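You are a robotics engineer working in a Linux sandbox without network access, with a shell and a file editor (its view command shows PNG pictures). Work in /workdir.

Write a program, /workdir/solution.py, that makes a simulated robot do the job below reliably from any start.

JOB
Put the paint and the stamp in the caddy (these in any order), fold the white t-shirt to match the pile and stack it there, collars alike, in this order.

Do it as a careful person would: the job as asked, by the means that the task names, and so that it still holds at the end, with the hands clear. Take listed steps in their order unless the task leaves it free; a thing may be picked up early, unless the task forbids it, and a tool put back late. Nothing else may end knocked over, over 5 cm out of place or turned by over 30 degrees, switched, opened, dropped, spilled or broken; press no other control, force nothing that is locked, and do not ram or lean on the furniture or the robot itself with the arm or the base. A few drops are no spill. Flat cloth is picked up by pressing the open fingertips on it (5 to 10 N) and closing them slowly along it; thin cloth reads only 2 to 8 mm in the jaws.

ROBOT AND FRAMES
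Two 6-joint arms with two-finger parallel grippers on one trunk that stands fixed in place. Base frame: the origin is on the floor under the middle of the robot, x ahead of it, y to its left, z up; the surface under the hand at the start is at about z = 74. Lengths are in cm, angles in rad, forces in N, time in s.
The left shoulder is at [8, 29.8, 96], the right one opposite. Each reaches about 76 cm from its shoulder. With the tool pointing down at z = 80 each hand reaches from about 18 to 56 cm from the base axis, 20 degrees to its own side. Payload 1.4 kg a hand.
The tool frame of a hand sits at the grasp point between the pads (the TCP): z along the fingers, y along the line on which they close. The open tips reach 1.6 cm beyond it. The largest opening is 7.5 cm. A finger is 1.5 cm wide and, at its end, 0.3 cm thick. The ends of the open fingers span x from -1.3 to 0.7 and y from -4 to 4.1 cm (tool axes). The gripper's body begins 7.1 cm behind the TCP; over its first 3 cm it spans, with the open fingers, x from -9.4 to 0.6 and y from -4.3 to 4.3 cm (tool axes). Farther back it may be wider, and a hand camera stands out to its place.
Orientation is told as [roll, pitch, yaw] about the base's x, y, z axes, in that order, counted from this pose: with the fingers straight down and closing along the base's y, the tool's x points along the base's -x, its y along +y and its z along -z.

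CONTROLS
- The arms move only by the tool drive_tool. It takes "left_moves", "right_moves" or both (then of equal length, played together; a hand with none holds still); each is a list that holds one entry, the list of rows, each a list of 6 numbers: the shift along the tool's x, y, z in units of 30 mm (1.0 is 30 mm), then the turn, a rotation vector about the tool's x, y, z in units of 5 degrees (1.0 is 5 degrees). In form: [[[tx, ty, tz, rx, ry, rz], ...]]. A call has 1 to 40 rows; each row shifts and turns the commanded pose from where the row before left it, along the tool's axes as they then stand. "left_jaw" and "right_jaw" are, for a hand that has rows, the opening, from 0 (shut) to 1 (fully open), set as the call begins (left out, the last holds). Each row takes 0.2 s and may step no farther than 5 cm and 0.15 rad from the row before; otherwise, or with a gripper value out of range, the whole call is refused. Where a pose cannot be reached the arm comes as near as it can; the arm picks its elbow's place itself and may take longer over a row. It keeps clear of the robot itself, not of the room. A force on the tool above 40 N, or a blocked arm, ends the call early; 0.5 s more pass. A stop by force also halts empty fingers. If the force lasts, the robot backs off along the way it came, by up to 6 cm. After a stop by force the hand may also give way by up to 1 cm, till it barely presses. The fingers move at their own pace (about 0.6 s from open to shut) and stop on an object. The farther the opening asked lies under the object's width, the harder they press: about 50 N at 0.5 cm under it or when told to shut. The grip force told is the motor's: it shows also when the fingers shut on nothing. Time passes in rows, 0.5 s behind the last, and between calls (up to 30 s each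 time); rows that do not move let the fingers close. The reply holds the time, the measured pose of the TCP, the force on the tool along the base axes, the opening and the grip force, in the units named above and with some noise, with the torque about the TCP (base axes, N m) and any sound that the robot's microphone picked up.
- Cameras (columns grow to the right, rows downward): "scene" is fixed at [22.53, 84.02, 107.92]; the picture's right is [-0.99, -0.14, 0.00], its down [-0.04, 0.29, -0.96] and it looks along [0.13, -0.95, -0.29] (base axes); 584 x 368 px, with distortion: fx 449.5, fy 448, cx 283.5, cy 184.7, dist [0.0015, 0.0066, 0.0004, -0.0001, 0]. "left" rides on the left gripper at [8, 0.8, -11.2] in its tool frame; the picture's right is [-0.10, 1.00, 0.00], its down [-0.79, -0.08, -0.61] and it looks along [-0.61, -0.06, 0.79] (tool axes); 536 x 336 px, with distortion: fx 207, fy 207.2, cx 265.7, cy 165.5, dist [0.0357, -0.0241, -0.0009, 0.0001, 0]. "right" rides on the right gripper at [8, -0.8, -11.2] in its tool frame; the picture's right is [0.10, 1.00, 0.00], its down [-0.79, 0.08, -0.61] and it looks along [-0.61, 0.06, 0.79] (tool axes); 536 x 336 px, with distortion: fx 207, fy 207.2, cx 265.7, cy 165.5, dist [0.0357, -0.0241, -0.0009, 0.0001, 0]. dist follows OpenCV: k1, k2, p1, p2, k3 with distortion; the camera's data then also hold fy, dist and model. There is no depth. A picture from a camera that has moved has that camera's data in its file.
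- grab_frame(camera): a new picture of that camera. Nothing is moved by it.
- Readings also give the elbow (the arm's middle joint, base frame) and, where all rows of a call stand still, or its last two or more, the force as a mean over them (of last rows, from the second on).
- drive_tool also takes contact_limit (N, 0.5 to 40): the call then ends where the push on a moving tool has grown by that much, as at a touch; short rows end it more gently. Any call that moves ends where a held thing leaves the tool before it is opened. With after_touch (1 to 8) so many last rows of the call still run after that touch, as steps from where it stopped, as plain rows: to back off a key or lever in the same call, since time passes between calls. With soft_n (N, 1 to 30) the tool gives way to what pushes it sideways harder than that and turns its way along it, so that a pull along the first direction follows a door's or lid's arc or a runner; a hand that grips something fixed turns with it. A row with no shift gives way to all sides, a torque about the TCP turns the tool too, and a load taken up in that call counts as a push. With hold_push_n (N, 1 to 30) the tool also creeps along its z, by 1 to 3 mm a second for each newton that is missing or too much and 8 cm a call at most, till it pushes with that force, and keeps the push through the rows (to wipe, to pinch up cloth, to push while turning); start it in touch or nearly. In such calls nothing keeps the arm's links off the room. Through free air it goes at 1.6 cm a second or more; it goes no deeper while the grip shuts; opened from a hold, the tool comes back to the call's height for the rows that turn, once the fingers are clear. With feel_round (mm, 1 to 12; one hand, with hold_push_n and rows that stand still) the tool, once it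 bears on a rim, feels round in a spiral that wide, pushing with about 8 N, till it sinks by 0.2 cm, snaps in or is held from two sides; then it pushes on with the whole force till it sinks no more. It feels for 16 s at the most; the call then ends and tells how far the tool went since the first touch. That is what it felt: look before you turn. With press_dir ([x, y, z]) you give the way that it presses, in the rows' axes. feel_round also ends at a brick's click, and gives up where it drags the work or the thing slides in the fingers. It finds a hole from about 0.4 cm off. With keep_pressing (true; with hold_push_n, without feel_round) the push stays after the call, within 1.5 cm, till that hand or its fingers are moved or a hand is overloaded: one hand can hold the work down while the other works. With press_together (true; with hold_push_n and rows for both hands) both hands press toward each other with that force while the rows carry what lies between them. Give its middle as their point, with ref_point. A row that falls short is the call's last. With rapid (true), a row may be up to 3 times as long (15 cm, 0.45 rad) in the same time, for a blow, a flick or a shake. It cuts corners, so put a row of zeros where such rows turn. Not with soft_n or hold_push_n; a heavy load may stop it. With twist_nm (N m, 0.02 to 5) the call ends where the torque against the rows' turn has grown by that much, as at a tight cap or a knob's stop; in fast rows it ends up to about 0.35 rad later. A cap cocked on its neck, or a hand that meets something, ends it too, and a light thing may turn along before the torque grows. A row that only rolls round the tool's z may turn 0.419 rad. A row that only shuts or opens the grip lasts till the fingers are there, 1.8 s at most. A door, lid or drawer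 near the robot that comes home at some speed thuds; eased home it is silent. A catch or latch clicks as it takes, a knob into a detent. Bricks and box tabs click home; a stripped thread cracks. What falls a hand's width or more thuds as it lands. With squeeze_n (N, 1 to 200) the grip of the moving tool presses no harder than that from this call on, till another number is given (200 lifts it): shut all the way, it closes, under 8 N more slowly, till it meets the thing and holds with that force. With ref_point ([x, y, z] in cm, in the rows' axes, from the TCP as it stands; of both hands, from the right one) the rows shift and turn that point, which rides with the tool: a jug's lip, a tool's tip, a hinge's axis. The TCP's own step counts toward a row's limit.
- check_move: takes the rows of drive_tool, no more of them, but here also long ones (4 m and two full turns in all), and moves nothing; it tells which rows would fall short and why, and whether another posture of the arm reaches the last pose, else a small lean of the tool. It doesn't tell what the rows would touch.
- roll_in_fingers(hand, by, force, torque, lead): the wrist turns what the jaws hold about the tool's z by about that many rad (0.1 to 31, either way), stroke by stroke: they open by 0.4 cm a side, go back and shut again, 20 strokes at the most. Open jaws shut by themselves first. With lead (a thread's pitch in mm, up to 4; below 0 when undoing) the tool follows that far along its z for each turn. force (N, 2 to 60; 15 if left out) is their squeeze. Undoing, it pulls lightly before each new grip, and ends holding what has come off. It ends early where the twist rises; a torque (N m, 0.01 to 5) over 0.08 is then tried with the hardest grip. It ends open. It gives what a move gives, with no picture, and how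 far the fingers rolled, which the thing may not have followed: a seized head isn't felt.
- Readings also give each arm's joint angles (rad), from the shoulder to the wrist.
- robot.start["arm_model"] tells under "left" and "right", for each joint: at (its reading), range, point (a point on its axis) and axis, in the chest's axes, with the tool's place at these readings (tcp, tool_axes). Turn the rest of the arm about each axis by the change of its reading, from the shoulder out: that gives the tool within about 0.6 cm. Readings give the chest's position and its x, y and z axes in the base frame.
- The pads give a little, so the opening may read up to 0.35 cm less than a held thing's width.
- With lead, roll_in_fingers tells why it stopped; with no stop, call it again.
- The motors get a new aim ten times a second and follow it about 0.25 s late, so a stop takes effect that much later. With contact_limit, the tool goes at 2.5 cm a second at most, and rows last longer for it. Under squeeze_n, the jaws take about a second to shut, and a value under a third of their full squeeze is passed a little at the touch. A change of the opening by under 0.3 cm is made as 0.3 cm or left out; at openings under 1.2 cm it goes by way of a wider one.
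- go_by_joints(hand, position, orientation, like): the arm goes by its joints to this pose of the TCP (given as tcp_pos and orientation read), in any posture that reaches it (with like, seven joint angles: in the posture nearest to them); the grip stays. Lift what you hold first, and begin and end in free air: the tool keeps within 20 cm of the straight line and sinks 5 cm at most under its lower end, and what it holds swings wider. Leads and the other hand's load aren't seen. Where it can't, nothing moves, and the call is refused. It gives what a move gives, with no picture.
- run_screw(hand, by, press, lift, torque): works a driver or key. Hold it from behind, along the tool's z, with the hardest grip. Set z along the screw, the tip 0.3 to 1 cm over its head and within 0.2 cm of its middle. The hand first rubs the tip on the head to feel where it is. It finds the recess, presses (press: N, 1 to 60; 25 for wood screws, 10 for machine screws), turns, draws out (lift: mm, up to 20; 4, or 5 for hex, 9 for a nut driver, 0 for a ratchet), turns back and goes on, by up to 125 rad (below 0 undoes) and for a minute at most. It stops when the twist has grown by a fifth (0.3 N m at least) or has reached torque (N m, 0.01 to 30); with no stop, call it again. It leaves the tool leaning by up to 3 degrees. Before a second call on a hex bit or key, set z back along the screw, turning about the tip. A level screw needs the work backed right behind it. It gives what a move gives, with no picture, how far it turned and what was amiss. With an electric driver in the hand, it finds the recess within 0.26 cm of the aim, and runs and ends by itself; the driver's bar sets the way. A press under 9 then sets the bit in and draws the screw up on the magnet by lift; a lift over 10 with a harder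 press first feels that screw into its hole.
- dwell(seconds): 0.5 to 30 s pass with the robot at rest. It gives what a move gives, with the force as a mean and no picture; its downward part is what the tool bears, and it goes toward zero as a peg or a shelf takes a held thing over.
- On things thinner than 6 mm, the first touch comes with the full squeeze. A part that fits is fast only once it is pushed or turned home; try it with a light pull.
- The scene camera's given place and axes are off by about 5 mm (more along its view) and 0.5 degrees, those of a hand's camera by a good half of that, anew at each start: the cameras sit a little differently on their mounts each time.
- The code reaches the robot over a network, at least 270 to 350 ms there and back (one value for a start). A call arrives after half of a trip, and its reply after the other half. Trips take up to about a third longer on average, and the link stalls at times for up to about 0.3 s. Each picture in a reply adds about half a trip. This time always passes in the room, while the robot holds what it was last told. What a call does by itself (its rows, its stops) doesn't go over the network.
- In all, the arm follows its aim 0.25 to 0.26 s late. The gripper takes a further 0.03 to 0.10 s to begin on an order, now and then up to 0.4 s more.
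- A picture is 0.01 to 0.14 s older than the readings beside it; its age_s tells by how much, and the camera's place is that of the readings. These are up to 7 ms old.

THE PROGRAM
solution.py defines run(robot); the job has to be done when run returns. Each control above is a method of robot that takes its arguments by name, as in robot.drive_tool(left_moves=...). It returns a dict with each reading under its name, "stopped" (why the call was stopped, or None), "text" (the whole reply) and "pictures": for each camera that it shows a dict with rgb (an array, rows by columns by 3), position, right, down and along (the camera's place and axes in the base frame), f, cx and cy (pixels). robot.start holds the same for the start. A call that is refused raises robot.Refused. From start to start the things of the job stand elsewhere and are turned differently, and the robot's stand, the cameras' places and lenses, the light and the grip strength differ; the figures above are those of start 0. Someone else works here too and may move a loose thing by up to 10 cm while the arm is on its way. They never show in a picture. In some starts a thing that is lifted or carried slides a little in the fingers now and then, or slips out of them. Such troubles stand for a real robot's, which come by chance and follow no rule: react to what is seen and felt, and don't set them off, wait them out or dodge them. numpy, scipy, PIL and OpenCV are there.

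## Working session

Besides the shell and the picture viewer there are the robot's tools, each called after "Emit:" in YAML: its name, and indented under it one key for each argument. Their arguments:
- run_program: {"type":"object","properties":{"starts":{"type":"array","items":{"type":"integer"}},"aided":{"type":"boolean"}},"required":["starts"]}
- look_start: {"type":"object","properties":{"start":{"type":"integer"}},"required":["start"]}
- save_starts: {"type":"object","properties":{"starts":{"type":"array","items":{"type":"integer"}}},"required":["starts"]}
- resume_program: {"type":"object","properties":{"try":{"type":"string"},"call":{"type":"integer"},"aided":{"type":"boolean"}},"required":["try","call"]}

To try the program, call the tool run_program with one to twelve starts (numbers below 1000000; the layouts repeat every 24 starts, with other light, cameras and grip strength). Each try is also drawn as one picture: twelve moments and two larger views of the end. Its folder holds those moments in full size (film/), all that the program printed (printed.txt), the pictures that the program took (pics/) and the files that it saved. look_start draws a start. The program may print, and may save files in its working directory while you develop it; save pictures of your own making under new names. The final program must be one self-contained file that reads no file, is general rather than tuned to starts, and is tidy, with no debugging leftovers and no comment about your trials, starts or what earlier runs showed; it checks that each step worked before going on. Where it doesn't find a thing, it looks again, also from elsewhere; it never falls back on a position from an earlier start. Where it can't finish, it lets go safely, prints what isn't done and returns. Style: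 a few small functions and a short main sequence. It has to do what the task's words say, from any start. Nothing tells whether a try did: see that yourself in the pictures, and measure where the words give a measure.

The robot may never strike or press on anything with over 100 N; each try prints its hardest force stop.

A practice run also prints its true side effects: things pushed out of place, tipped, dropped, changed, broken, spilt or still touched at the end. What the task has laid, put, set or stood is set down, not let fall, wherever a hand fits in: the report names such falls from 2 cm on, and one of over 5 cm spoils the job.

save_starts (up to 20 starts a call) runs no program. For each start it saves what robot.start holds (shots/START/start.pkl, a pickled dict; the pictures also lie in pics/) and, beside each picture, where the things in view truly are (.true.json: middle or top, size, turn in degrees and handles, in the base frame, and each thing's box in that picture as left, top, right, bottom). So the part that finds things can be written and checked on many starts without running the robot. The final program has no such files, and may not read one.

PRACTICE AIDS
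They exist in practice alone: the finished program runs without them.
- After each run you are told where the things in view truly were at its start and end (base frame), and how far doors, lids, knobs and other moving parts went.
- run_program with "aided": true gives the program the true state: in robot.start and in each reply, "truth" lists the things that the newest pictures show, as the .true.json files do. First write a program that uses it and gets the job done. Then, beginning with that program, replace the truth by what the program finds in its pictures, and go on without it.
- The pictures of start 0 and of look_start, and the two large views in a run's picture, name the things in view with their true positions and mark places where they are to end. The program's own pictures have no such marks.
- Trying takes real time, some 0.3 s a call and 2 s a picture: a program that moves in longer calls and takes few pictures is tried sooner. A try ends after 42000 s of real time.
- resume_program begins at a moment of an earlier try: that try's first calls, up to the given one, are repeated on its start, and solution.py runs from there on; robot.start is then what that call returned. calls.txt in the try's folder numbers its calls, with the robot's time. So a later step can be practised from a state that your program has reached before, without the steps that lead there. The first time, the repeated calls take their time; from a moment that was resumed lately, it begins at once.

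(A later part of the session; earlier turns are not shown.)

```bash
cd /workdir/dev; cat p9_plan.py pb_fold.py pc_main.py
```

```text
# ---------------------------------------------------------------- choosing where to work

def off_shelf(xy):
    x, y = xy[..., 0] - 16, abs(xy[..., 1]) - 43.5
    return np.hypot(np.maximum(x, 0), np.maximum(y, 0)) + np.minimum(np.maximum(x, y), 0)


class Space:
    """By how many cm places on the table are free, or within the reach of a hand."""

    def __init__(self, rig, without=(), also=()):
        self.grid, self.inside = rig.table.grid, rig.table.inside
        posts = [p for name, p in rig.obstacles.items() if name not in without] + [thing.posts() for thing in also]
        posts = np.vstack([np.zeros(4)] + posts)
        distance, nearest = cKDTree(posts[:, :2]).query(self.grid.xy)
        self.clear = distance - posts[nearest, 2]
        self.open = np.minimum.reduce([self.inside, self.clear - 1, off_shelf(self.grid.xy) - 2])

    def free(self, xy):
        return self.grid.value(self.open + 30, xy) - 30

    def reach(self, hand, xy, height=0.0, yaw=None):
        """For fingertips at a height; a pinch whose yaw is set can't lean as far outward."""
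        radius, farthest = np.linalg.norm(xy - BASE[hand][:2], axis=-1), np.interp(height, [0, 8, 45, 60], [64, 72, 71, 61])
        if yaw is not None:
            farthest = np.minimum(farthest, 55 + 18 * abs(np.cos(yaw - azimuth(hand, xy))))
        margins = [farthest - radius, radius - 18, off_shelf(xy) - 7]
        return np.minimum.reduce(margins + [self.grid.value(self.clear, xy) - 5] * (height < 12))

    def both(self, places, height=0.0, yaw=None):
        """For both hands at once, whose arms, seen from above, have to stay apart."""
        left, right = ([BASE[h][:2] + share * (places[h] - BASE[h][:2]) for share in (0.4, 0.6, 0.8, 1)] for h in HANDS)
        return np.min([np.linalg.norm(a - b, axis=-1) - 8 for a in left for b in right]
                      + [20 * (2.0 - abs(bearing_of(places)))] + [self.reach(h, places[h], height, yaw) for h in HANDS], 0)

    def either_way(self, a, b, yaw=None):
        """For a pinch at two places, by whichever hands do it better."""
        return np.maximum(*[self.both(dict(zip(HANDS, pair)), 0, yaw) for pair in ((a, b), (b, a))])

    def best(self, margins, angles=np.arange(36) * np.pi / 18, cost=lambda sites: 0):
        """The site that leaves the widest margins, and how tight it is (over 1: too tight somewhere)."""
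        x, y, angle = np.meshgrid(np.arange(10, 78, 2.0), np.arange(-74, 62, 2.0), angles)
        sites = Site(np.column_stack([x.ravel(), y.ravel()]), angle.ravel())
        tightness = np.exp(-np.clip(margins(sites), -60, 60) / 2.5).sum(0) + cost(sites)
        k = np.argmin(tightness)
        self.least = np.array(margins(Site(sites.origin[k:k + 1], sites.angle[k:k + 1])))[:, 0] #DEV
        return Site(sites.origin[k], sites.angle[k]), tightness[k]


def route(space, thing, goal):
    """A thing at seven places on its way to a goal; the way keeps clear of everything else, with a bend at the fourth."""
    stops, posts = np.vstack([goal.xy, space.grid.xy[::4, ::4].reshape(-1, 2)]), thing.posts()
    costs = 0.02 * np.linalg.norm(stops - goal.xy, axis=1)
    for end in (thing.xy, goal.xy):
        places = end + np.linspace(0, 1, 9)[:, None, None] * (stops - end)
        overlap = (posts[:, 2] - space.free(places[..., None, :] + posts[:, :2] - thing.xy)).max(-1)
        costs = costs + np.linalg.norm(stops - end, axis=1) * (1 + 0.5 * np.maximum(overlap, 0).mean(0))
    bend = stops[np.argmin(costs)]
    places = np.vstack([np.linspace(thing.xy, bend, 4), np.linspace(bend, goal.xy, 4)[1:]])
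    gone = np.cumsum(np.r_[0, np.linalg.norm(np.diff(places, axis=0), axis=1) + 1e-6])
    return [Thing(thing.kind, [*xy, thing.yaw + s / gone[-1] * wrap(goal.yaw - thing.yaw)]) for xy, s in zip(places, gone)]


TRAIL = 36.0


def trail_site(rig, hand):
    """Where one hand can draw the hanging shirt out along the table, and the other pinch its tail."""
    space, picker = Space(rig), other(hand)
    return space.best(lambda s: [space.reach(hand, s(0, 0), 56), space.reach(hand, s(TRAIL, 0), 20)]
                      + [space.both({hand: s(TRAIL, 0), picker: s(a, 0)}, 20) - 6 for a in (4, 12)]
                      + [space.reach(picker, s(a, 0)) - 3 for a in (2, 12)]
                      + [space.free(s(a, b)) for a, b in ((-3, 0), (10, 10), (10, -10), (TRAIL, 8), (TRAIL, -8))])[0]


class Drape:
    """A way to lay cloth out behind the line between the hands; its outline and the next pinches count from that line."""

    def __init__(self, width, length, outline, pinches=(), yaw=None, path=None):
        self.width, self.length, self.pinches, self.yaw = width, length, pinches, yaw
        self.outline = [(a, side * b) for a, b in outline for side in (1, -1)]
        self.path = path or [(-length - 6, length + 4), (4 - length, length - 6), (-5, 3), (0, 1)]

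    def margins(self, space, s, side):
        """Side is 1 if the left hand is on the left of the way that the hands go, else -1."""
        yaw = None if self.yaw is None else s.angle + self.yaw
        return ([space.both(s.ends(a, side * self.width / 2), height) for a, height in (self.path[0], (0, 0))]
                + [space.free(s(*point)) for point in self.outline + [(self.path[0][0] + 1, b) for b in (-10, 10)]]
                + [space.either_way(s(*a), s(*b), yaw) for a, b in self.pinches])

    def site(self, space, side):
        return space.best(lambda s: self.margins(space, s, side))


CREASE = 21.7
BY_DIAGONAL = Drape(49, 31, [(0, 26), (-15, 20), (-31, 13), (-15, 5)], [((0, 25), (-30, -12)), ((0, -25), (-30, 12))])
BY_SLEEVES = Drape(46, 34, [(0, 24), (-9, 21), (-20, 16), (-33, 16), (5, 6), (-15, 5)], [((-12, 14), (-12, -14))], np.pi / 2)
BY_HEM = Drape(29, 42, [(0, 16), (-14, 16), (-28, 22), (-36, 23), (-42, 8), (-20, 5)], [((-20, 14), (-20, -14))], np.pi / 2)
# A steep landing would tuck the hem under.
BY_MIDDLE = Drape(29, 21, [(0, 16), (-3, 20), (-12, 24), (-21, 16), (-11, 6)], path=[(-36, 24), (-24, 18), (-6, 3.5), (0, 1)])

# The last fold: the hands hold the halved shirt along a line beside its middle, and go (outward, height) over the pile.
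FOLD_LINE = 6.6
ZIGZAG = [(1.5, 31.5), (-19.5, 10), (-11.5, 8), (-4, 3), (0, 1)]


class Stacking:
    """How the shirt gets on the pile: on which side it is held (1: its left), and which hand has the collar end (1: left)."""

    def __init__(self, side, collar):
        self.side, self.collar, self.half = side, collar, -10.0 * side * collar

    def rim(self, pile):
        """The frame, facing outward, of the line on the pile at which the hands end."""
        return Site(pile(0, 6.2 * self.side), pile.angle + self.side * np.pi / 2)

    def line(self, crease):
        """The places of the hands on a shirt that was halved at a site."""
        return {h: crease(-11 - 10 * k * self.collar, -FOLD_LINE * self.side) for h, k in zip(HANDS, (1, -1))}

    def place_pile(self, space, pile):
        """Choose the nearest place for the pile at which both hands get over it."""
        def margins(s):
            return ([space.both(self.rim(s).ends(a, self.half), PILE.height + z) for a, z in (ZIGZAG[0], ZIGZAG[1], ZIGZAG[-1])]
                    + [space.free(s(a, b)) + 1 for a in (-11, 11) for b in (-9, 9)] + [space.reach("right", s.origin) - 4])

        site, tightness = space.best(margins, [pile.yaw], lambda s: 0.1 * np.linalg.norm(s.origin - pile.xy, axis=1))
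        self.pile = Thing(PILE, [*site.origin, pile.yaw])
        return tightness

    def place_shirt(self, space, side):
        """Choose where to halve the shirt, so that the hands can take it from there to the pile."""
        def margins(s):
            line, goals = self.line(s), self.rim(self.pile.site).ends(0, self.half)
            twists = [easier_yaw(h, line[h], goals[h], s.angle + np.pi / 2, bearing_of(goals) - bearing_of(line))[1] for h in HANDS]
            return BY_MIDDLE.margins(space, s, side) + [space.both(line, 0, s.angle + np.pi / 2), 10 * (2.3 - np.maximum(*twists))]

        self.crease, tightness = space.best(margins)
        return tightness


def plan_stacking(rig, side):
    """The best way to the pile for a shirt that is halved with the left hand on one side or the other."""
    pile, space, plans = rig.things[PILE], Space(rig, without=["pile"]), []
    for plan in (Stacking(*signs) for signs in product((1, -1), repeat=2)):
        tightness = plan.place_pile(space, pile)
        plan.passed = route(space, pile, plan.pile)
        plan.dev = [tightness, space.least.min()] #DEV
        free = Space(rig, also=plan.passed)
        plans.append((tightness + plan.place_shirt(free, side), plan))
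        plan.dev += [plans[-1][0] - tightness, free.least.min(), free.least.argmin(), plan.passed[3].xy] #DEV
    rig.dev = plans #DEV
    return min(plans, key=lambda option: option[0])[1]


# ---------------------------------------------------------------- opening the shirt out

def put_down(rig):
    """Lay down what cloth the hands hold, let go and take them away."""
    carrying = [h for h in HANDS if holding(rig, h) and tips(rig, h)[2] > 8][:1]
    for hand in sorted(HANDS, key=carrying.count):
        if hand in carrying:
            site = trail_site(rig, hand)
            rig.shirt = site(15, 0)
            with suppress(Missed):
                sweep(rig, {hand: [(*site(4, 0), 48), (*site(26, 0), 3)]})
        let_go(rig, [hand])
        rig.travel({hand: parked(hand)})


def take_corner(rig, sight, attempt):
    """Pinch a corner of the shirt that sticks out and is easy to reach; return the hand that has it."""
    corners = [sight.corner(way(attempt + k * 2 * np.pi / 5)) for k in range(5)]
    plans = [(*plan_corners(rig, [corner]), sight.sharpness(corner[0])) for corner in corners]
    spots = sorted(plans, key=lambda plan: 5 * min(plan[1], 0.08) + plan[2])[-1 - attempt % 2][0]
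    pinch(rig, spots)
    return next(iter(spots))


def take_tail(rig, hand):
    """Lift the shirt by one hand and draw it out; the other hand pinches what hung lowest.  Returns how far apart they hold it."""
    site, picker, views = trail_site(rig, hand), other(hand), []
    rig.shirt = near = site(8, 0)
    rig.travel({picker: parked(picker)}, jaws={picker: 7.5})
    sweep(rig, {hand: [(*(tips(rig, hand)[:2] + site.origin) / 2, 45), (*site.origin, 57)]}, {hand: azimuth(hand, site.origin)}, hold=2)
    sweep(rig, {hand: [(*near, 50), (*site(TRAIL, 0), 57 - TRAIL)]})
    for _ in range(3):
        poses = [pose for twist in (0, 0.6, -0.6, 1.2, -1.2) if (pose := vantage(rig, picker, near, twist=twist))]
        if not poses:
            raise Missed("the shirt's tail is out of sight")
        rig.travel({picker: max(poses, key=lambda pose: min(6, apart({picker: pose, hand: rig.pose(hand)})))})
        views.append(rig.look(picker))
        tail, before = Sight(rig, views, near).corner(-site.ahead), near
        near = tail[0]
        if np.linalg.norm(near - before) < 7:
            break
    length = np.linalg.norm(near - tips(rig, hand)[:2]) + tips(rig, hand)[2]
    log('LENGTH', length) #DEV
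    pinch(rig, plan_corners(rig, [tail], [picker])[0])
    return length


def spread(rig, drape, sides):
    """Hang the shirt between the hands, widen them till it is taut, and lay it out."""
    space = Space(rig)
    (site, _), side = min(((drape.site(space, side), side) for side in sides), key=lambda option: option[0][1])
    log('spread', site.origin, round(site.angle, 2), side, _) #DEV
    rig.shirt = site(-drape.length / 2, 0)
    yaws = {h: easier_yaw(h, xy, xy, heading(unit(xy - site.origin) + site.ahead), 0)[0] for h, xy in site.ends(0, 20 * side).items()}
    for width in np.arange(np.clip(span(rig), min(drape.width - 6, 30), drape.width - 2), 58, 3.5):
        lay(rig, site, side * width / 2, drape.path[:1], yaws, within=9)
        log('gap', width, span(rig)) #DEV
        if width - span(rig) > 2.6:
            break
    lay(rig, site, side * (span(rig) + 0.5) / 2, drape.path[1:], yaws)
    let_go(rig, HANDS)


def lay_by_diagonal(rig, sight, attempt):
    """From any heap to a shirt that lies folded once: what hangs lowest, twice over, are a sleeve and the far hem corner."""
    hand = take_corner(rig, sight, attempt)
    for enough in (47, 45.5, 45.5, 0):
        if take_tail(rig, hand) > enough:
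            break
        let_go(rig, [hand])
        hand = other(hand)
    spread(rig, BY_DIAGONAL, (1, -1))


def lay_by_corners(rig, spots, outward, drape, flip):
    """Take two corners that lie outward from the shirt and lay it out again, with the same face up or the other."""
    facing = np.sign(perp(outward) @ (spots["left"][0] - spots["right"][0]))
    pinch(rig, spots)
    spread(rig, drape, [-facing if flip else facing])


def open_out(rig):
    """Handle the shirt till it lies open with its face up; return its sight and its frame."""
    in_a_row = 0
    for attempt in range(8):
        sight = find_shirt(rig)
        body, face_up = open_body(sight), sight.emblem() is not None
        corners, outward = hem_corners(sight, body) if body else triangle_corners(sight)
        spots, room = plan_corners(rig, corners) if corners else (None, -1)
        log('LIE', attempt, 'area', sight.area, 'face', face_up, 'body', bool(body), 'corners', bool(corners), round(room, 2)); draw(rig, sight, f'o{rig.robot.n}', corners or ()) #DEV
        if body and face_up and Space(rig).either_way(body(CREASE, 14), body(CREASE, -14), body.angle + np.pi / 2) > -3:
            return sight, body
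        in_a_row = in_a_row + 1 if room > -0.02 and in_a_row < (5 if body else 2) else 0
        try:
            if in_a_row:
                lay_by_corners(rig, spots, outward, BY_HEM if body else BY_SLEEVES, body and not face_up)
            else:
                lay_by_diagonal(rig, sight, attempt)
        except Missed as trouble: #DEV
            log('MISSED', trouble); put_down(rig) #DEV
        except Missed:
            put_down(rig)
    raise Failed("the shirt could not be opened out")


# ---------------------------------------------------------------- folding and stacking

def lift_line(rig, places, pull, path):
    """Raise the pinched line, pulled a little taut, along a path of (shift, height); return half its length."""
    middle = (places["left"] + places["right"]) / 2
    sweep(rig, {h: [(*(xy + pull * unit(xy - middle) + shift), height) for shift, height in path] for h, xy in places.items()},
          lean=0.1, pressing=True)
    return np.linalg.norm(places["left"] - middle) + pull


def fold_in_half(rig, sight, body):
    """Pinch a ridge across the open shirt and lay it down with the chest on top; return the plan for the rest."""
    across, space = Site(body(CREASE, 0), body.angle + np.pi / 2), Space(rig)
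    low, high = sight.extent(across, 1.5)
    ends = {facing: dict(zip(HANDS, [across(high - 1.3, 0), across(low + 1.3, 0)][::facing])) for facing in (1, -1)}
    side = -max(ends, key=lambda facing: space.both(ends[facing], 0, across.angle))
    plan = plan_stacking(rig, side)
    log('PLAN side', side, 'held', plan.side, 'collar', plan.collar, 'pile', plan.pile.xy, 'crease', plan.crease.origin, plan.crease.angle, plan.dev) #DEV
    pinch(rig, plan_line(rig, ends[-side], plan.crease.ends(0, 14 * side), across.angle)[0], 3.6)
    half = side * lift_line(rig, ends[-side], 0.6, [(0, 13), (0, 25)])
    rig.shirt = plan.crease(-11, 0)
    lay(rig, plan.crease, half, BY_MIDDLE.path[:1], lean=0.1, hold=3)
    lay(rig, plan.crease, half, BY_MIDDLE.path[1:], lean=0.1, step=2.5)
    let_go(rig, HANDS, 2.4)
    return plan


def fold_line(rig, plan):
    """Look at the halved shirt; return the places at which the hands take it for the last fold."""
    sight, site, asides = see_shirt(rig, rig.shirt, 1.0), plan.crease, np.arange(-11, 12, 2.0)
    for _ in range(2):
        slope, offset = np.polyfit(asides, [sight.extent(site, b)[1] for b in asides], 1)
        site = Site(site(offset, 0), site.angle - np.arctan(slope))
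        edges = sight.extent(Site(site.origin, site.angle + np.pi / 2), 2)
        site = Site(site(0, np.mean(edges)), site.angle)
    depths, emblem, aside = [-sight.extent(site, b)[0] for b in (-7, 0, 7)], sight.emblem(), -FOLD_LINE * plan.side
    log('HALVED', site.origin, site.angle, 'depths', np.array(depths), 'edges', np.array(edges), 'print', emblem is not None and site.local(emblem), 'area', sight.area); draw(rig, sight, f'h{rig.robot.n}') #DEV
    if emblem is None or min(depths) < 19.5 or max(depths) > 24 or abs(np.ptp(edges) - 32) > 3.5:
        raise Missed("the halves don't lie on each other")
    # The print tells where the collar half ends; the hem half is shorter by as much as that is longer.
    shorter = 20.6 - abs(site.local(emblem)[0] + 7.5)
    if shorter < 18.4:
        raise Missed("the halves differ in length")
    ends = [site(0.4 - shorter, aside), site(sight.extent(site, aside)[1] - 1.0, aside)]
    return dict(zip(HANDS, ends[::plan.collar]))


def fold_onto_pile(rig, plan, places):
    """Lift the halved shirt along a line beside its middle, and lay it on the pile so that both sides go under."""
    rim, line = plan.rim(rig.things[PILE].site), Site(np.zeros(2), bearing_of(places))
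    outward = line.ahead * np.sign(plan.half)
    spots, room = plan_line(rig, places, rim.ends(0, plan.half), line.angle)
    log('fold pinch', room) #DEV
    pinch(rig, spots, 4.6)
    half = np.sign(plan.half) * lift_line(rig, places, 0.3, [(-6 * outward, 16), (0, 31), (0, 37)])
    path, rig.shirt = np.array(ZIGZAG) + [0, PILE.height], rig.things[PILE].xy
    lay(rig, rim, half, path[:1], lean=0.1, hold=5)
    film(rig) #DEV
    lay(rig, rim, half, path[1:2], lean=0.1, step=3)
    with rig.ignoring("pile"):
        lay(rig, rim, half, path[2:], lean=0.1, step=2.5)
    let_go(rig, HANDS, 2.6)


def lies_neatly(rig):
    """Whether the shirt covers the pile evenly, in its size and with its print showing in the middle."""
    pile = rig.things[PILE].site
    sight = see_shirt(rig, pile.origin, PILE.height + 2)
    if sight.area < 250 or sight.emblem() is None:
        log('PACKET no print', sight.area); draw(rig, sight, f'k{rig.robot.n}') #DEV
        return False
    edges = np.array([np.median([sight.extent(pile, b) for b in range(-6, 7, 2)], 0), np.median(sight.sides(pile, range(-8, 7, 2)), 0)])
    local, emblem, size = pile.local(sight.cells), pile.local(sight.emblem()), np.array([[22.5], [18.6]])
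    beyond = np.abs(np.percentile(local, (0.2, 99.8), axis=0).T - edges)
    log('PACKET', edges.ravel(), 'size', np.diff(edges).ravel(), 'out', beyond.ravel(), 'print', emblem, 'area', sight.area, 'fill', sight.area / np.diff(edges).prod(), 'pile', pile.origin, pile.angle); draw(rig, sight, f'k{rig.robot.n}'); film(rig) #DEV
    return (np.abs(np.diff(edges) - size).max() < 2.5 and np.abs(np.abs(edges) - size / 2).max() < 2.4 and beyond.max() < 1.6
            and abs(emblem[1] - edges[1].mean()) < 2.3 and emblem[0] < edges[0].mean())


def clear_pile(rig, home):
    """Take the shirt off the pile if it lies there, and draw the pile out of the way again."""
    sight = find_shirt(rig)
    if any(ground(rig, xy) for xy in sight.cells[::50]):
        with suppress(Missed):
            hand = take_corner(rig, sight, 0)
            sweep(rig, {hand: [(*tips(rig, hand)[:2], 45)]})
        put_down(rig)
    see_again(rig, rig.things[PILE])
    drag_pile(rig, home)


def fold_and_stack(rig, home):
    """Fold the shirt onto the pile, which is drawn within the reach of both hands for it."""
    del rig.obstacles["shirt"]
    for tries_left in (1, 0):
        try:
            plan = fold_in_half(rig, *open_out(rig))
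            places = fold_line(rig, plan)
            drag_pile(rig, plan.pile)
            fold_onto_pile(rig, plan, places)
            if lies_neatly(rig):
                return
        except Missed as trouble: #DEV
            log('MISSED', trouble); put_down(rig) #DEV
        except Missed:
            put_down(rig)
        if tries_left and not rig.things[PILE].near(home, 3.0, np.pi):
            clear_pile(rig, home)
    raise Failed("the shirt is not folded neatly on the pile")


# ---------------------------------------------------------------- the job

def make_room(rig):
    slide_caddy(rig, parking(rig))


def return_pile(rig, home):
    if not rig.things[PILE].near(home, 3.0, 0.25):
        (push_home if ground(rig, rig.shirt) else drag_pile)(rig, home)


def return_caddy(rig, home):
    see_caddy(rig, rig.things[CADDY])
    slide_caddy(rig, home)
    stow(rig)


def done(rig, step, *arguments):
    """Take a step; if it can't be done, say so and let go safely."""
    try:
        step(rig, *arguments)
        return True
    except (Failed, Missed, rig.robot.Refused) as trouble:
        print(f"Not done ({step.__name__}): {trouble}")
        put_down(rig)
        return False


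def run(robot):
    robot = Spy(robot) #DEV
    rig = Rig(robot)
    robot.rig = rig #DEV
    if done(rig, take_stock) and done(rig, stow):
        pile, caddy = rig.things[PILE], rig.things[CADDY]
        rig.homes = pile, caddy; save('stowed', (rig, [], None)) #DEV
        done(rig, make_room)
        done(rig, fold_and_stack, pile)
        done(rig, return_pile, pile)
        done(rig, return_caddy, caddy)
    else:
        print("Not done: the shirt is not folded")
    rig.travel({h: parked(h) for h in HANDS}, jaws={h: 7.5 for h in HANDS})
```

```bash
cd /workdir/dev; cat p1_geom.py p2_vision.py
```

```text
"""Put the paint and the stamp in the caddy, then fold the white t-shirt and stack it on the pile.

Lengths are in cm.  "World" poses lie in a frame that is calibrated on the grain of the table;
"read" poses are those that the robot reports and is steered by.
"""
from contextlib import contextmanager, suppress
from itertools import permutations, product

import cv2
import numpy as np
from scipy import ndimage
from scipy.optimize import least_squares, minimize
from scipy.spatial import cKDTree
from scipy.spatial.distance import cdist
from scipy.spatial.transform import Rotation

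HANDS = ("left", "right")
TABLE = 74.0
UP = np.array([0.0, 0.0, 1.0])


class Failed(Exception):
    """A step that could not be done."""


class Missed(Exception):
    """A go at something that went wrong and may be repeated."""


# ---------------------------------------------------------------- geometry and the arms

BASE = {"left": np.array([6.0, 30.0, 96.0]), "right": np.array([6.0, -30.0, 96.0])}
UPPER, FORE, WRIST, KINK = 26.4, 25.22, 7.39, 0.2403
TOOL = np.array([4.39, 0.0, 16.65])
DOWN = np.diag([-1.0, 1.0, -1.0])
TIP = 1.6


def other(hand):
    return HANDS[hand == "left"]


def unit(v):
    return np.asarray(v, float) / (np.linalg.norm(v) + 1e-12)


def way(angle):
    return np.array([np.cos(angle), np.sin(angle)])


def heading(v):
    return float(np.arctan2(v[1], v[0]))


def perp(v):
    return np.array([-v[1], v[0]])


def wrap(angle):
    return (angle + np.pi) % (2 * np.pi) - np.pi


def at(xy, height):
    return np.array([xy[0], xy[1], TABLE + height])


def turn(vector):
    return cv2.Rodrigues(np.asarray(vector, float))[0]


class Site:
    """A frame on the table, or an array of them."""

    def __init__(self, origin, angle):
        self.origin, self.angle = np.asarray(origin, float), angle
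        self.ahead = np.stack([np.cos(angle), np.sin(angle)], -1)
        self.aside = self.ahead[..., ::-1] * [-1, 1]

    def __call__(self, ahead, aside):
        return self.origin + ahead * self.ahead + aside * self.aside

    def local(self, xy):
        return np.stack([(xy - self.origin) @ self.ahead, (xy - self.origin) @ self.aside], -1)

    def ends(self, ahead, half):
        """Places for both hands on a line across it: the left one `half` to the side, the right one opposite."""
        return {"left": self(ahead, half), "right": self(ahead, -half)}


def azimuth(hand, p):
    p = np.asarray(p)
    return np.arctan2(p[..., 1] - BASE[hand][1], p[..., 0] - BASE[hand][0])


def attitude(yaw, tilt=0.0, toward=None):
    """Tool axes: fingers down and turned by yaw, their tips swung by tilt toward a heading."""
    axis = -perp(way(yaw if toward is None else toward))
    return turn(np.r_[axis, 0] * tilt) @ turn(UP * yaw) @ DOWN


def joints(hand, p, R):
    """The joint angles of a pose, and how far inside their ranges they lie."""
    w = p - R @ TOOL - BASE[hand]
    swing = heading(w)
    M = turn(-UP * swing) @ R
    side, pitch = np.arcsin(np.clip(M[1, 2], -1, 1)), np.arctan2(M[0, 2], -M[2, 2])
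    r, h = np.hypot(w[0], w[1]) - 2 - WRIST * np.sin(pitch), w[2] + WRIST * np.cos(pitch)
    span = np.hypot(r, h)
    bend = np.arccos(np.clip((span ** 2 - UPPER ** 2 - FORE ** 2) / (2 * UPPER * FORE), -1, 1))
    lift = np.arctan2(r, h) - np.arctan2(FORE * np.sin(bend), UPPER + FORE * np.cos(bend))
    nod = np.pi - pitch - lift - bend - KINK
    roll = heading(np.array([-np.cos(pitch), 0, -np.sin(pitch)]) @ M)
    room = min((UPPER + FORE - span) / 12, lift + 1.536, 2.059 - lift, 2.6 - bend,
               1.536 - abs(nod), 1.536 - abs(side), 2.059 - abs(roll))
    return np.array([swing, lift, bend, nod, side, roll]), room


def chain(hand, q):
    """Shoulder, elbow, wrist, hand and TCP of an arm, and the tool's axes."""
    swing, lift, bend, nod, side, roll = q
    pitch = np.pi - nod - lift - bend - KINK
    steps = [(2, np.pi / 2), (UPPER, lift), (FORE, lift + bend), (WRIST, np.pi - pitch)]
    Z = turn(UP * swing)
    points = BASE[hand] + np.cumsum([[n * np.sin(a), 0, n * np.cos(a)] for n, a in steps], 0) @ Z.T
    R = Z @ turn([0, -pitch, 0]) @ turn([side, 0, 0]) @ turn([0, 0, roll]) @ DOWN
    return np.vstack([points, points[-1] + R @ TOOL]), R


# Expected sizes of an arm's errors: joint offsets, sag, shift of its base, camera mount.
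ERROR_SIZE = np.array([.015, .01, .01, .06, .06, .06] + [.015, .015, .015, .01] + [2.5, 2.5, 1.]
                      + [.005] * 3 + [.25] * 3)


def corrected(hand, pose, error, q=None):
    """Where a read pose truly lies, given the arm's errors."""
    q = joints(hand, *pose)[0] if q is None else q
    fore, pitch = np.sin(q[1] + q[2]), np.sin(q[1] + q[2] + q[3] + KINK)
    sag = error[6:10] * [np.sin(q[1]) + 0.6 * fore, fore, pitch, np.sin(q[5])]
    (read, read_axes), (true, true_axes) = chain(hand, q), chain(hand, q + error[:6] + np.r_[0, sag, 0])
    return pose[0] + true[-1] - read[-1] + error[10:13], true_axes @ read_axes.T @ pose[1]


# ---------------------------------------------------------------- pictures

class View:
    """A picture of a hand camera, with the readings of both arms when it was taken."""

    def __init__(self, rig, hand, picture):
        self.rig, self.hand, self.lens = rig, hand, picture
        self.read = {h: rig.read(h) for h in HANDS}
        self.opening = rig.opening(hand)
        axes = np.column_stack([picture[k] for k in ("right", "down", "along")])
        p, R = self.read[hand]
        self.mount = R.T @ (picture["position"] - p), R.T @ axes
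        self.q = joints(hand, p, R)[0]
        rgb = np.asarray(picture["rgb"], np.float32) + 4
        self.shade = np.log(rgb.mean(2))
        self.rgb = cv2.GaussianBlur(rgb, (0, 0), 0.8)
        self.clear = self.unhidden()
        self.known_hues = None

    def camera(self, error=None):
        error = self.rig.error[self.hand] if error is None else error
        p, R = corrected(self.hand, self.read[self.hand], error, self.q)
        return p + R @ (self.mount[0] + error[16:]), R @ turn(error[13:16]) @ self.mount[1]

    def pixels(self, points, camera=None, kind=np.float32):
        """Columns and rows at which points appear; far outside the picture if they don't."""
        p, R = camera or self.camera()
        c = (points - p) @ R
        x, y = (c[..., i] / np.maximum(c[..., 2], 1e-3) for i in (0, 1))
        k1, k2, p1, p2, k3 = self.lens["dist"]
        r2 = np.minimum(x * x + y * y, 3.0)
        bulge = 1 + r2 * (k1 + r2 * (k2 + r2 * k3))
        u = self.lens["f"] * (x * bulge + 2 * p1 * x * y + p2 * (r2 + 2 * x * x)) + self.lens["cx"]
        v = self.lens["fy"] * (y * bulge + 2 * p2 * x * y + p1 * (r2 + 2 * y * y)) + self.lens["cy"]
        return [np.clip(np.where(c[..., 2] > 0.5, w, -999), -999, 1999).astype(kind) for w in (u, v)]

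    def unhidden(self):
        """The pixels that show neither this hand's gripper, nor either arm, nor their shelf."""
        clear = np.ones(self.shade.shape, np.uint8)
        half = self.opening / 2
        solids = [[(x, s * (half + y), z) for x, y, z in
                   [(1, -.3, 2), (-1.6, -.3, 2), (1, .7, 2), (-1.6, .7, 2), (1.2, -.3, -7.5), (1.2, 3.6, -6.4),
                    (-9.6, -.3, -6.4), (-9.6, 3.6, -6.4)]] for s in (-1, 1)]
        solids.append([(x, y, z) for x in (1.2, -9.6) for y in (-5.4, 5.4) for z in (-6.6, -14)])
        for solid in solids:
            outline = np.column_stack(self.pixels(np.array(solid), self.mount))
            cv2.fillConvexPoly(clear, cv2.convexHull(outline.astype(np.int32)), 0)
        camera = self.camera()
        shelf = np.stack(np.meshgrid(np.linspace(-10, 16.3, 14), np.linspace(-44, 44, 45), [79.5, 86]), -1)
        outline = np.column_stack(self.pixels(shelf.reshape(-1, 3), camera))
        outline = outline[(np.abs(outline - [268, 168]) < [480, 400]).all(1)]
        if len(outline) > 2:
            cv2.fillConvexPoly(clear, cv2.convexHull(outline.astype(np.int32)), 0)
        for hand in HANDS:
            links, R = chain(hand, joints(hand, *self.read[hand])[0])
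            links = np.vstack([BASE[hand] - 10 * UP, links[:-1], links[-1] - R @ [3, 0, 4]])
            links = links[:3] if hand == self.hand else links
            for ball in np.linspace(links[:-1], links[1:], 8).reshape(-1, 3):
                depth = (ball - camera[0]) @ camera[1][:, 2]
                if depth > 7:
                    u, v = self.pixels(ball, camera)
                    stretch = np.linalg.norm(ball - camera[0]) / depth
                    cv2.circle(clear, (int(u), int(v)), int(6.5 * self.lens["f"] * min(stretch, 2) / depth), 0, -1)
        return cv2.erode(clear, np.ones((7, 7), np.uint8), borderValue=0)

    def hues(self, cast=None):
        """Log red/green, log blue/green and log brightness, all counted from the table's."""
        if cast is None and self.known_hues is not None:
            return self.known_hues
        red, green, blue = np.log(self.rgb).transpose(2, 0, 1)
        hues = np.dstack([red - green, blue - green, np.log(self.rgb.max(2))])
        hues[..., :2] -= self.rig.cast[self.hand] if cast is None else cast
        table = hues[(np.abs(hues[..., :2]).max(-1) < 0.06) & (hues[..., 2] > 4.3), 2]
        hues[..., 2] -= np.median(table) if len(table) > 2000 else 5.2
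        self.known_hues = hues if cast is None else None
        return hues

    def sample(self, image, points, camera=None):
        return cv2.remap(image.astype(np.float32), *self.pixels(points, camera), cv2.INTER_LINEAR)


def bare(hues):
    red, blue, light = np.moveaxis(hues, -1, 0)
    return (red > -0.13) & (red < 0.3) & (abs(blue - 0.33 * red) < 0.075) & (light > -1.2)


def white(hues):
    red, blue, light = np.moveaxis(hues, -1, 0)
    return (red < -0.17) & (red > -0.55) & (abs(blue + 0.09) < 0.12) & (light > -1.1)


def yellow(hues):
    red, blue, light = np.moveaxis(hues, -1, 0)
    return (blue < -0.45) & (red < -0.28 - 0.2 * blue) & (light > -1.6)


def teal(hues):
    red, blue, light = np.moveaxis(hues, -1, 0)
    return (red < -0.75) & (blue > -0.1) & (light > -1.8)


def scarlet(hues):
    red, blue, light = np.moveaxis(hues, -1, 0)
    return (red > 0.5) & (blue < 0.55) & (light > -0.7)


def wooden(hues):
    red, blue, light = np.moveaxis(hues, -1, 0)
    return (blue < -0.24) & (red > -0.28 - 0.2 * blue) & (red < 0.45) & (light > -1.1)


def colour_cast(views):
    """The table's hue in a camera: the reddest of the commonest hues."""
    hues = np.vstack([v.hues(cast=0.0)[(v.clear > 0) & (v.rgb.max(2) > 66)] for v in views])
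    edges = np.arange(-0.8, 1.2, 0.02)
    count = ndimage.gaussian_filter(np.histogram2d(hues[:, 0], hues[:, 1], (edges, edges))[0], 1)
    peaks = np.argwhere((count == ndimage.maximum_filter(count, 7)) & (count > 0.15 * count.max()))
    return edges[peaks[np.argmax(peaks.sum(1))]] + 0.01


class Grid:
    """A raster on the table: rows run along x, columns along y."""

    def __init__(self, low, high, cell):
        self.low, self.cell = np.asarray(low, float), cell
        axes = [np.arange(a, b, cell) for a, b in zip(low, high)]
        self.xy = np.stack(np.meshgrid(*axes, indexing="ij"), -1)

    def points(self, height=0.0):
        return np.dstack([self.xy, np.full(self.xy.shape[:2], TABLE + height)])

    def place(self, index):
        return self.low + np.asarray(index) * self.cell

    def value(self, image, xy):
        index = np.moveaxis((np.asarray(xy, float) - self.low) / self.cell, -1, 0)
        flat = ndimage.map_coordinates(image.astype(np.float32), index.reshape(2, -1), order=1)
        return flat.reshape(index.shape[1:])

    def disc(self, radius):
        size = 2 * int(round(radius / self.cell)) + 1
        return cv2.getStructuringElement(cv2.MORPH_ELLIPSE, (size, size))

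    def opened(self, mask, radius):
        return cv2.morphologyEx(mask.astype(np.uint8), cv2.MORPH_OPEN, self.disc(radius)) > 0

    def closed(self, mask, radius):
        return cv2.morphologyEx(mask.astype(np.uint8), cv2.MORPH_CLOSE, self.disc(radius)) > 0

    def distance(self, mask):
        """Distance to the outline of a mask: negative inside it."""
        return (ndimage.distance_transform_edt(~mask) - ndimage.distance_transform_edt(mask)) * self.cell


def largest(mask):
    labels, count = ndimage.label(mask)
    return labels == 1 + np.argmax(np.bincount(labels.ravel())[1:]) if count else mask


def from_above(views, grid, height):
    """The hues on a level plane, each from the view that shows it best, and how well (0: not at all)."""
    points = grid.points(height)
    best, hues = np.zeros(points.shape[:2], np.float32), np.zeros(points.shape, np.float32)
    for view in views:
        camera = view.camera()
        ray = points - camera[0]
        worth = (view.sample(view.clear, points, camera) > 0.99) * ray[..., 2] ** 2 / (ray ** 2).sum(-1) ** 1.5
        seen = view.sample(view.hues(), points, camera)
        better = (worth > best) & (seen[..., 2] > -1.8)
        hues[better], best[better] = seen[better], worth[better]
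    return hues, best


def printed(grid, hues, cloth):
    """The places well inside a piece of cloth whose hue isn't the cloth's own."""
    inner = grid.distance(cloth) < -1.3
    plain = np.median(hues[inner], 0) if inner.any() else np.zeros(3)
    return grid.xy[inner & (np.linalg.norm((hues - plain)[..., :2], axis=-1) > 0.25) & (hues[..., 2] > -1.1)]


# ---------------------------------------------------------------- calibration on the table's grain

def grain(view, grid):
    """The table's fine grain as a view shows it from above, and where it does."""
    points, camera = grid.points(), view.camera()
    usable = cv2.erode((bare(view.hues()) & (view.clear > 0)).astype(np.uint8), np.ones((5, 5), np.uint8))
    steep = np.linalg.norm(points - camera[0], axis=-1) < 2.2 * (camera[0][2] - TABLE)
    mask = ((view.sample(usable, points, camera) > 0.99) & steep).astype(np.float32)

    def mean(image, sigma):
        return cv2.GaussianBlur(image * mask, (0, 0), sigma) / (cv2.GaussianBlur(mask, (0, 0), sigma) + 1e-3)

    shade = view.sample(view.shade, points, camera)
    fine = cv2.GaussianBlur((shade - mean(shade, 3)) * mask, (0, 0), 0.7)
    return fine / (np.sqrt(mean(fine ** 2, 6)) + 1e-3) * mask, cv2.blur(mask, (25, 25))


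def matches(first, second, search):
    """Raster places of patches of grain in one view, and where they lie in another."""
    (a, a_cover), (b, b_cover), half = first, second, 12
    found = []
    for i, j in np.argwhere((a_cover[::16, ::16] > 0.95) & (b_cover[::16, ::16] > 0.7)) * 16:
        reach = half + search
        if min(i, j, a.shape[0] - 1 - i, a.shape[1] - 1 - j) < reach:
            continue
        fit = cv2.matchTemplate(b[i - reach:i + reach + 1, j - reach:j + reach + 1],
                                a[i - half:i + half + 1, j - half:j + half + 1], cv2.TM_CCORR)
        r, c = np.unravel_index(np.argmax(fit), fit.shape)
        if 0 < min(r, c) and max(r, c) < 2 * search and fit[r, c] > 0.3 * (2 * half + 1) ** 2:
            peak = [(up - down) / (2 * (2 * fit[r, c] - up - down))
                    for down, up in (fit[[r - 1, r + 1], c], fit[r, [c - 1, c + 1]])]
            found.append([i, j, i + r - search + peak[0], j + c - search + peak[1]])
    found = np.array(found).reshape(-1, 4)
    if len(found) < 9:
        return found[:0]
    agreed = cv2.findHomography(found[:, :2], found[:, 2:], cv2.RANSAC, 1.2)[1].ravel() > 0
    return found[agreed] if agreed.sum() >= 9 else found[:0]


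def calibrate(rig, views, search):
    """Fit the errors of both arms so that all views agree on the grain; return what is left over."""
    grid = Grid((-5, -90), (95, 70), 0.25)
    grains, cameras = [grain(v, grid) for v in views], [v.camera() for v in views]
    pairs, rays = [], []
    for i in range(len(views)):
        for j in range(i):
            found = matches(grains[i], grains[j], int(search / grid.cell))
            for match in found[::max(1, len(found) // 12)]:
                pairs.append((i, j))
                rays.append([(at(grid.place(index), 0) - cameras[k][0]) @ cameras[k][1]
                             for k, index in ((i, match[:2]), (j, match[2:]))])
    pairs, rays = np.array(pairs).reshape(-1, 2), np.array(rays)
    sides = np.array([HANDS.index(v.hand) for v in views])
    if len(pairs) < 100 or np.count_nonzero(sides[pairs[:, 0]] != sides[pairs[:, 1]]) < 20:
        return np.inf

    def misfit(x):
        errors = dict(zip(HANDS, x.reshape(2, -1) * ERROR_SIZE))
        p, R = map(np.array, zip(*[v.camera(errors[v.hand]) for v in views]))
        d = np.einsum("nkij,nkj->nki", R[pairs], rays)
        spots = p[pairs][..., :2] + d[..., :2] * ((TABLE - p[pairs][..., 2]) / d[..., 2])[..., None]
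        rest = [corrected(h, (BASE[h] + [35, 0, -12], DOWN), errors[h])[0] - BASE[h] - [35, 0, -12] for h in HANDS]
        return np.r_[(spots[:, 0] - spots[:, 1]).ravel() / 0.5, x, np.ravel(rest) / 0.5]

    x = np.concatenate([rig.error[h] / ERROR_SIZE for h in HANDS])
    fit = least_squares(misfit, x, loss="soft_l1", max_nfev=15)
    rig.error = dict(zip(HANDS, fit.x.reshape(2, -1) * ERROR_SIZE))
    return 0.5 * np.median(np.linalg.norm(fit.fun[:2 * len(pairs)].reshape(-1, 2), axis=1))
```

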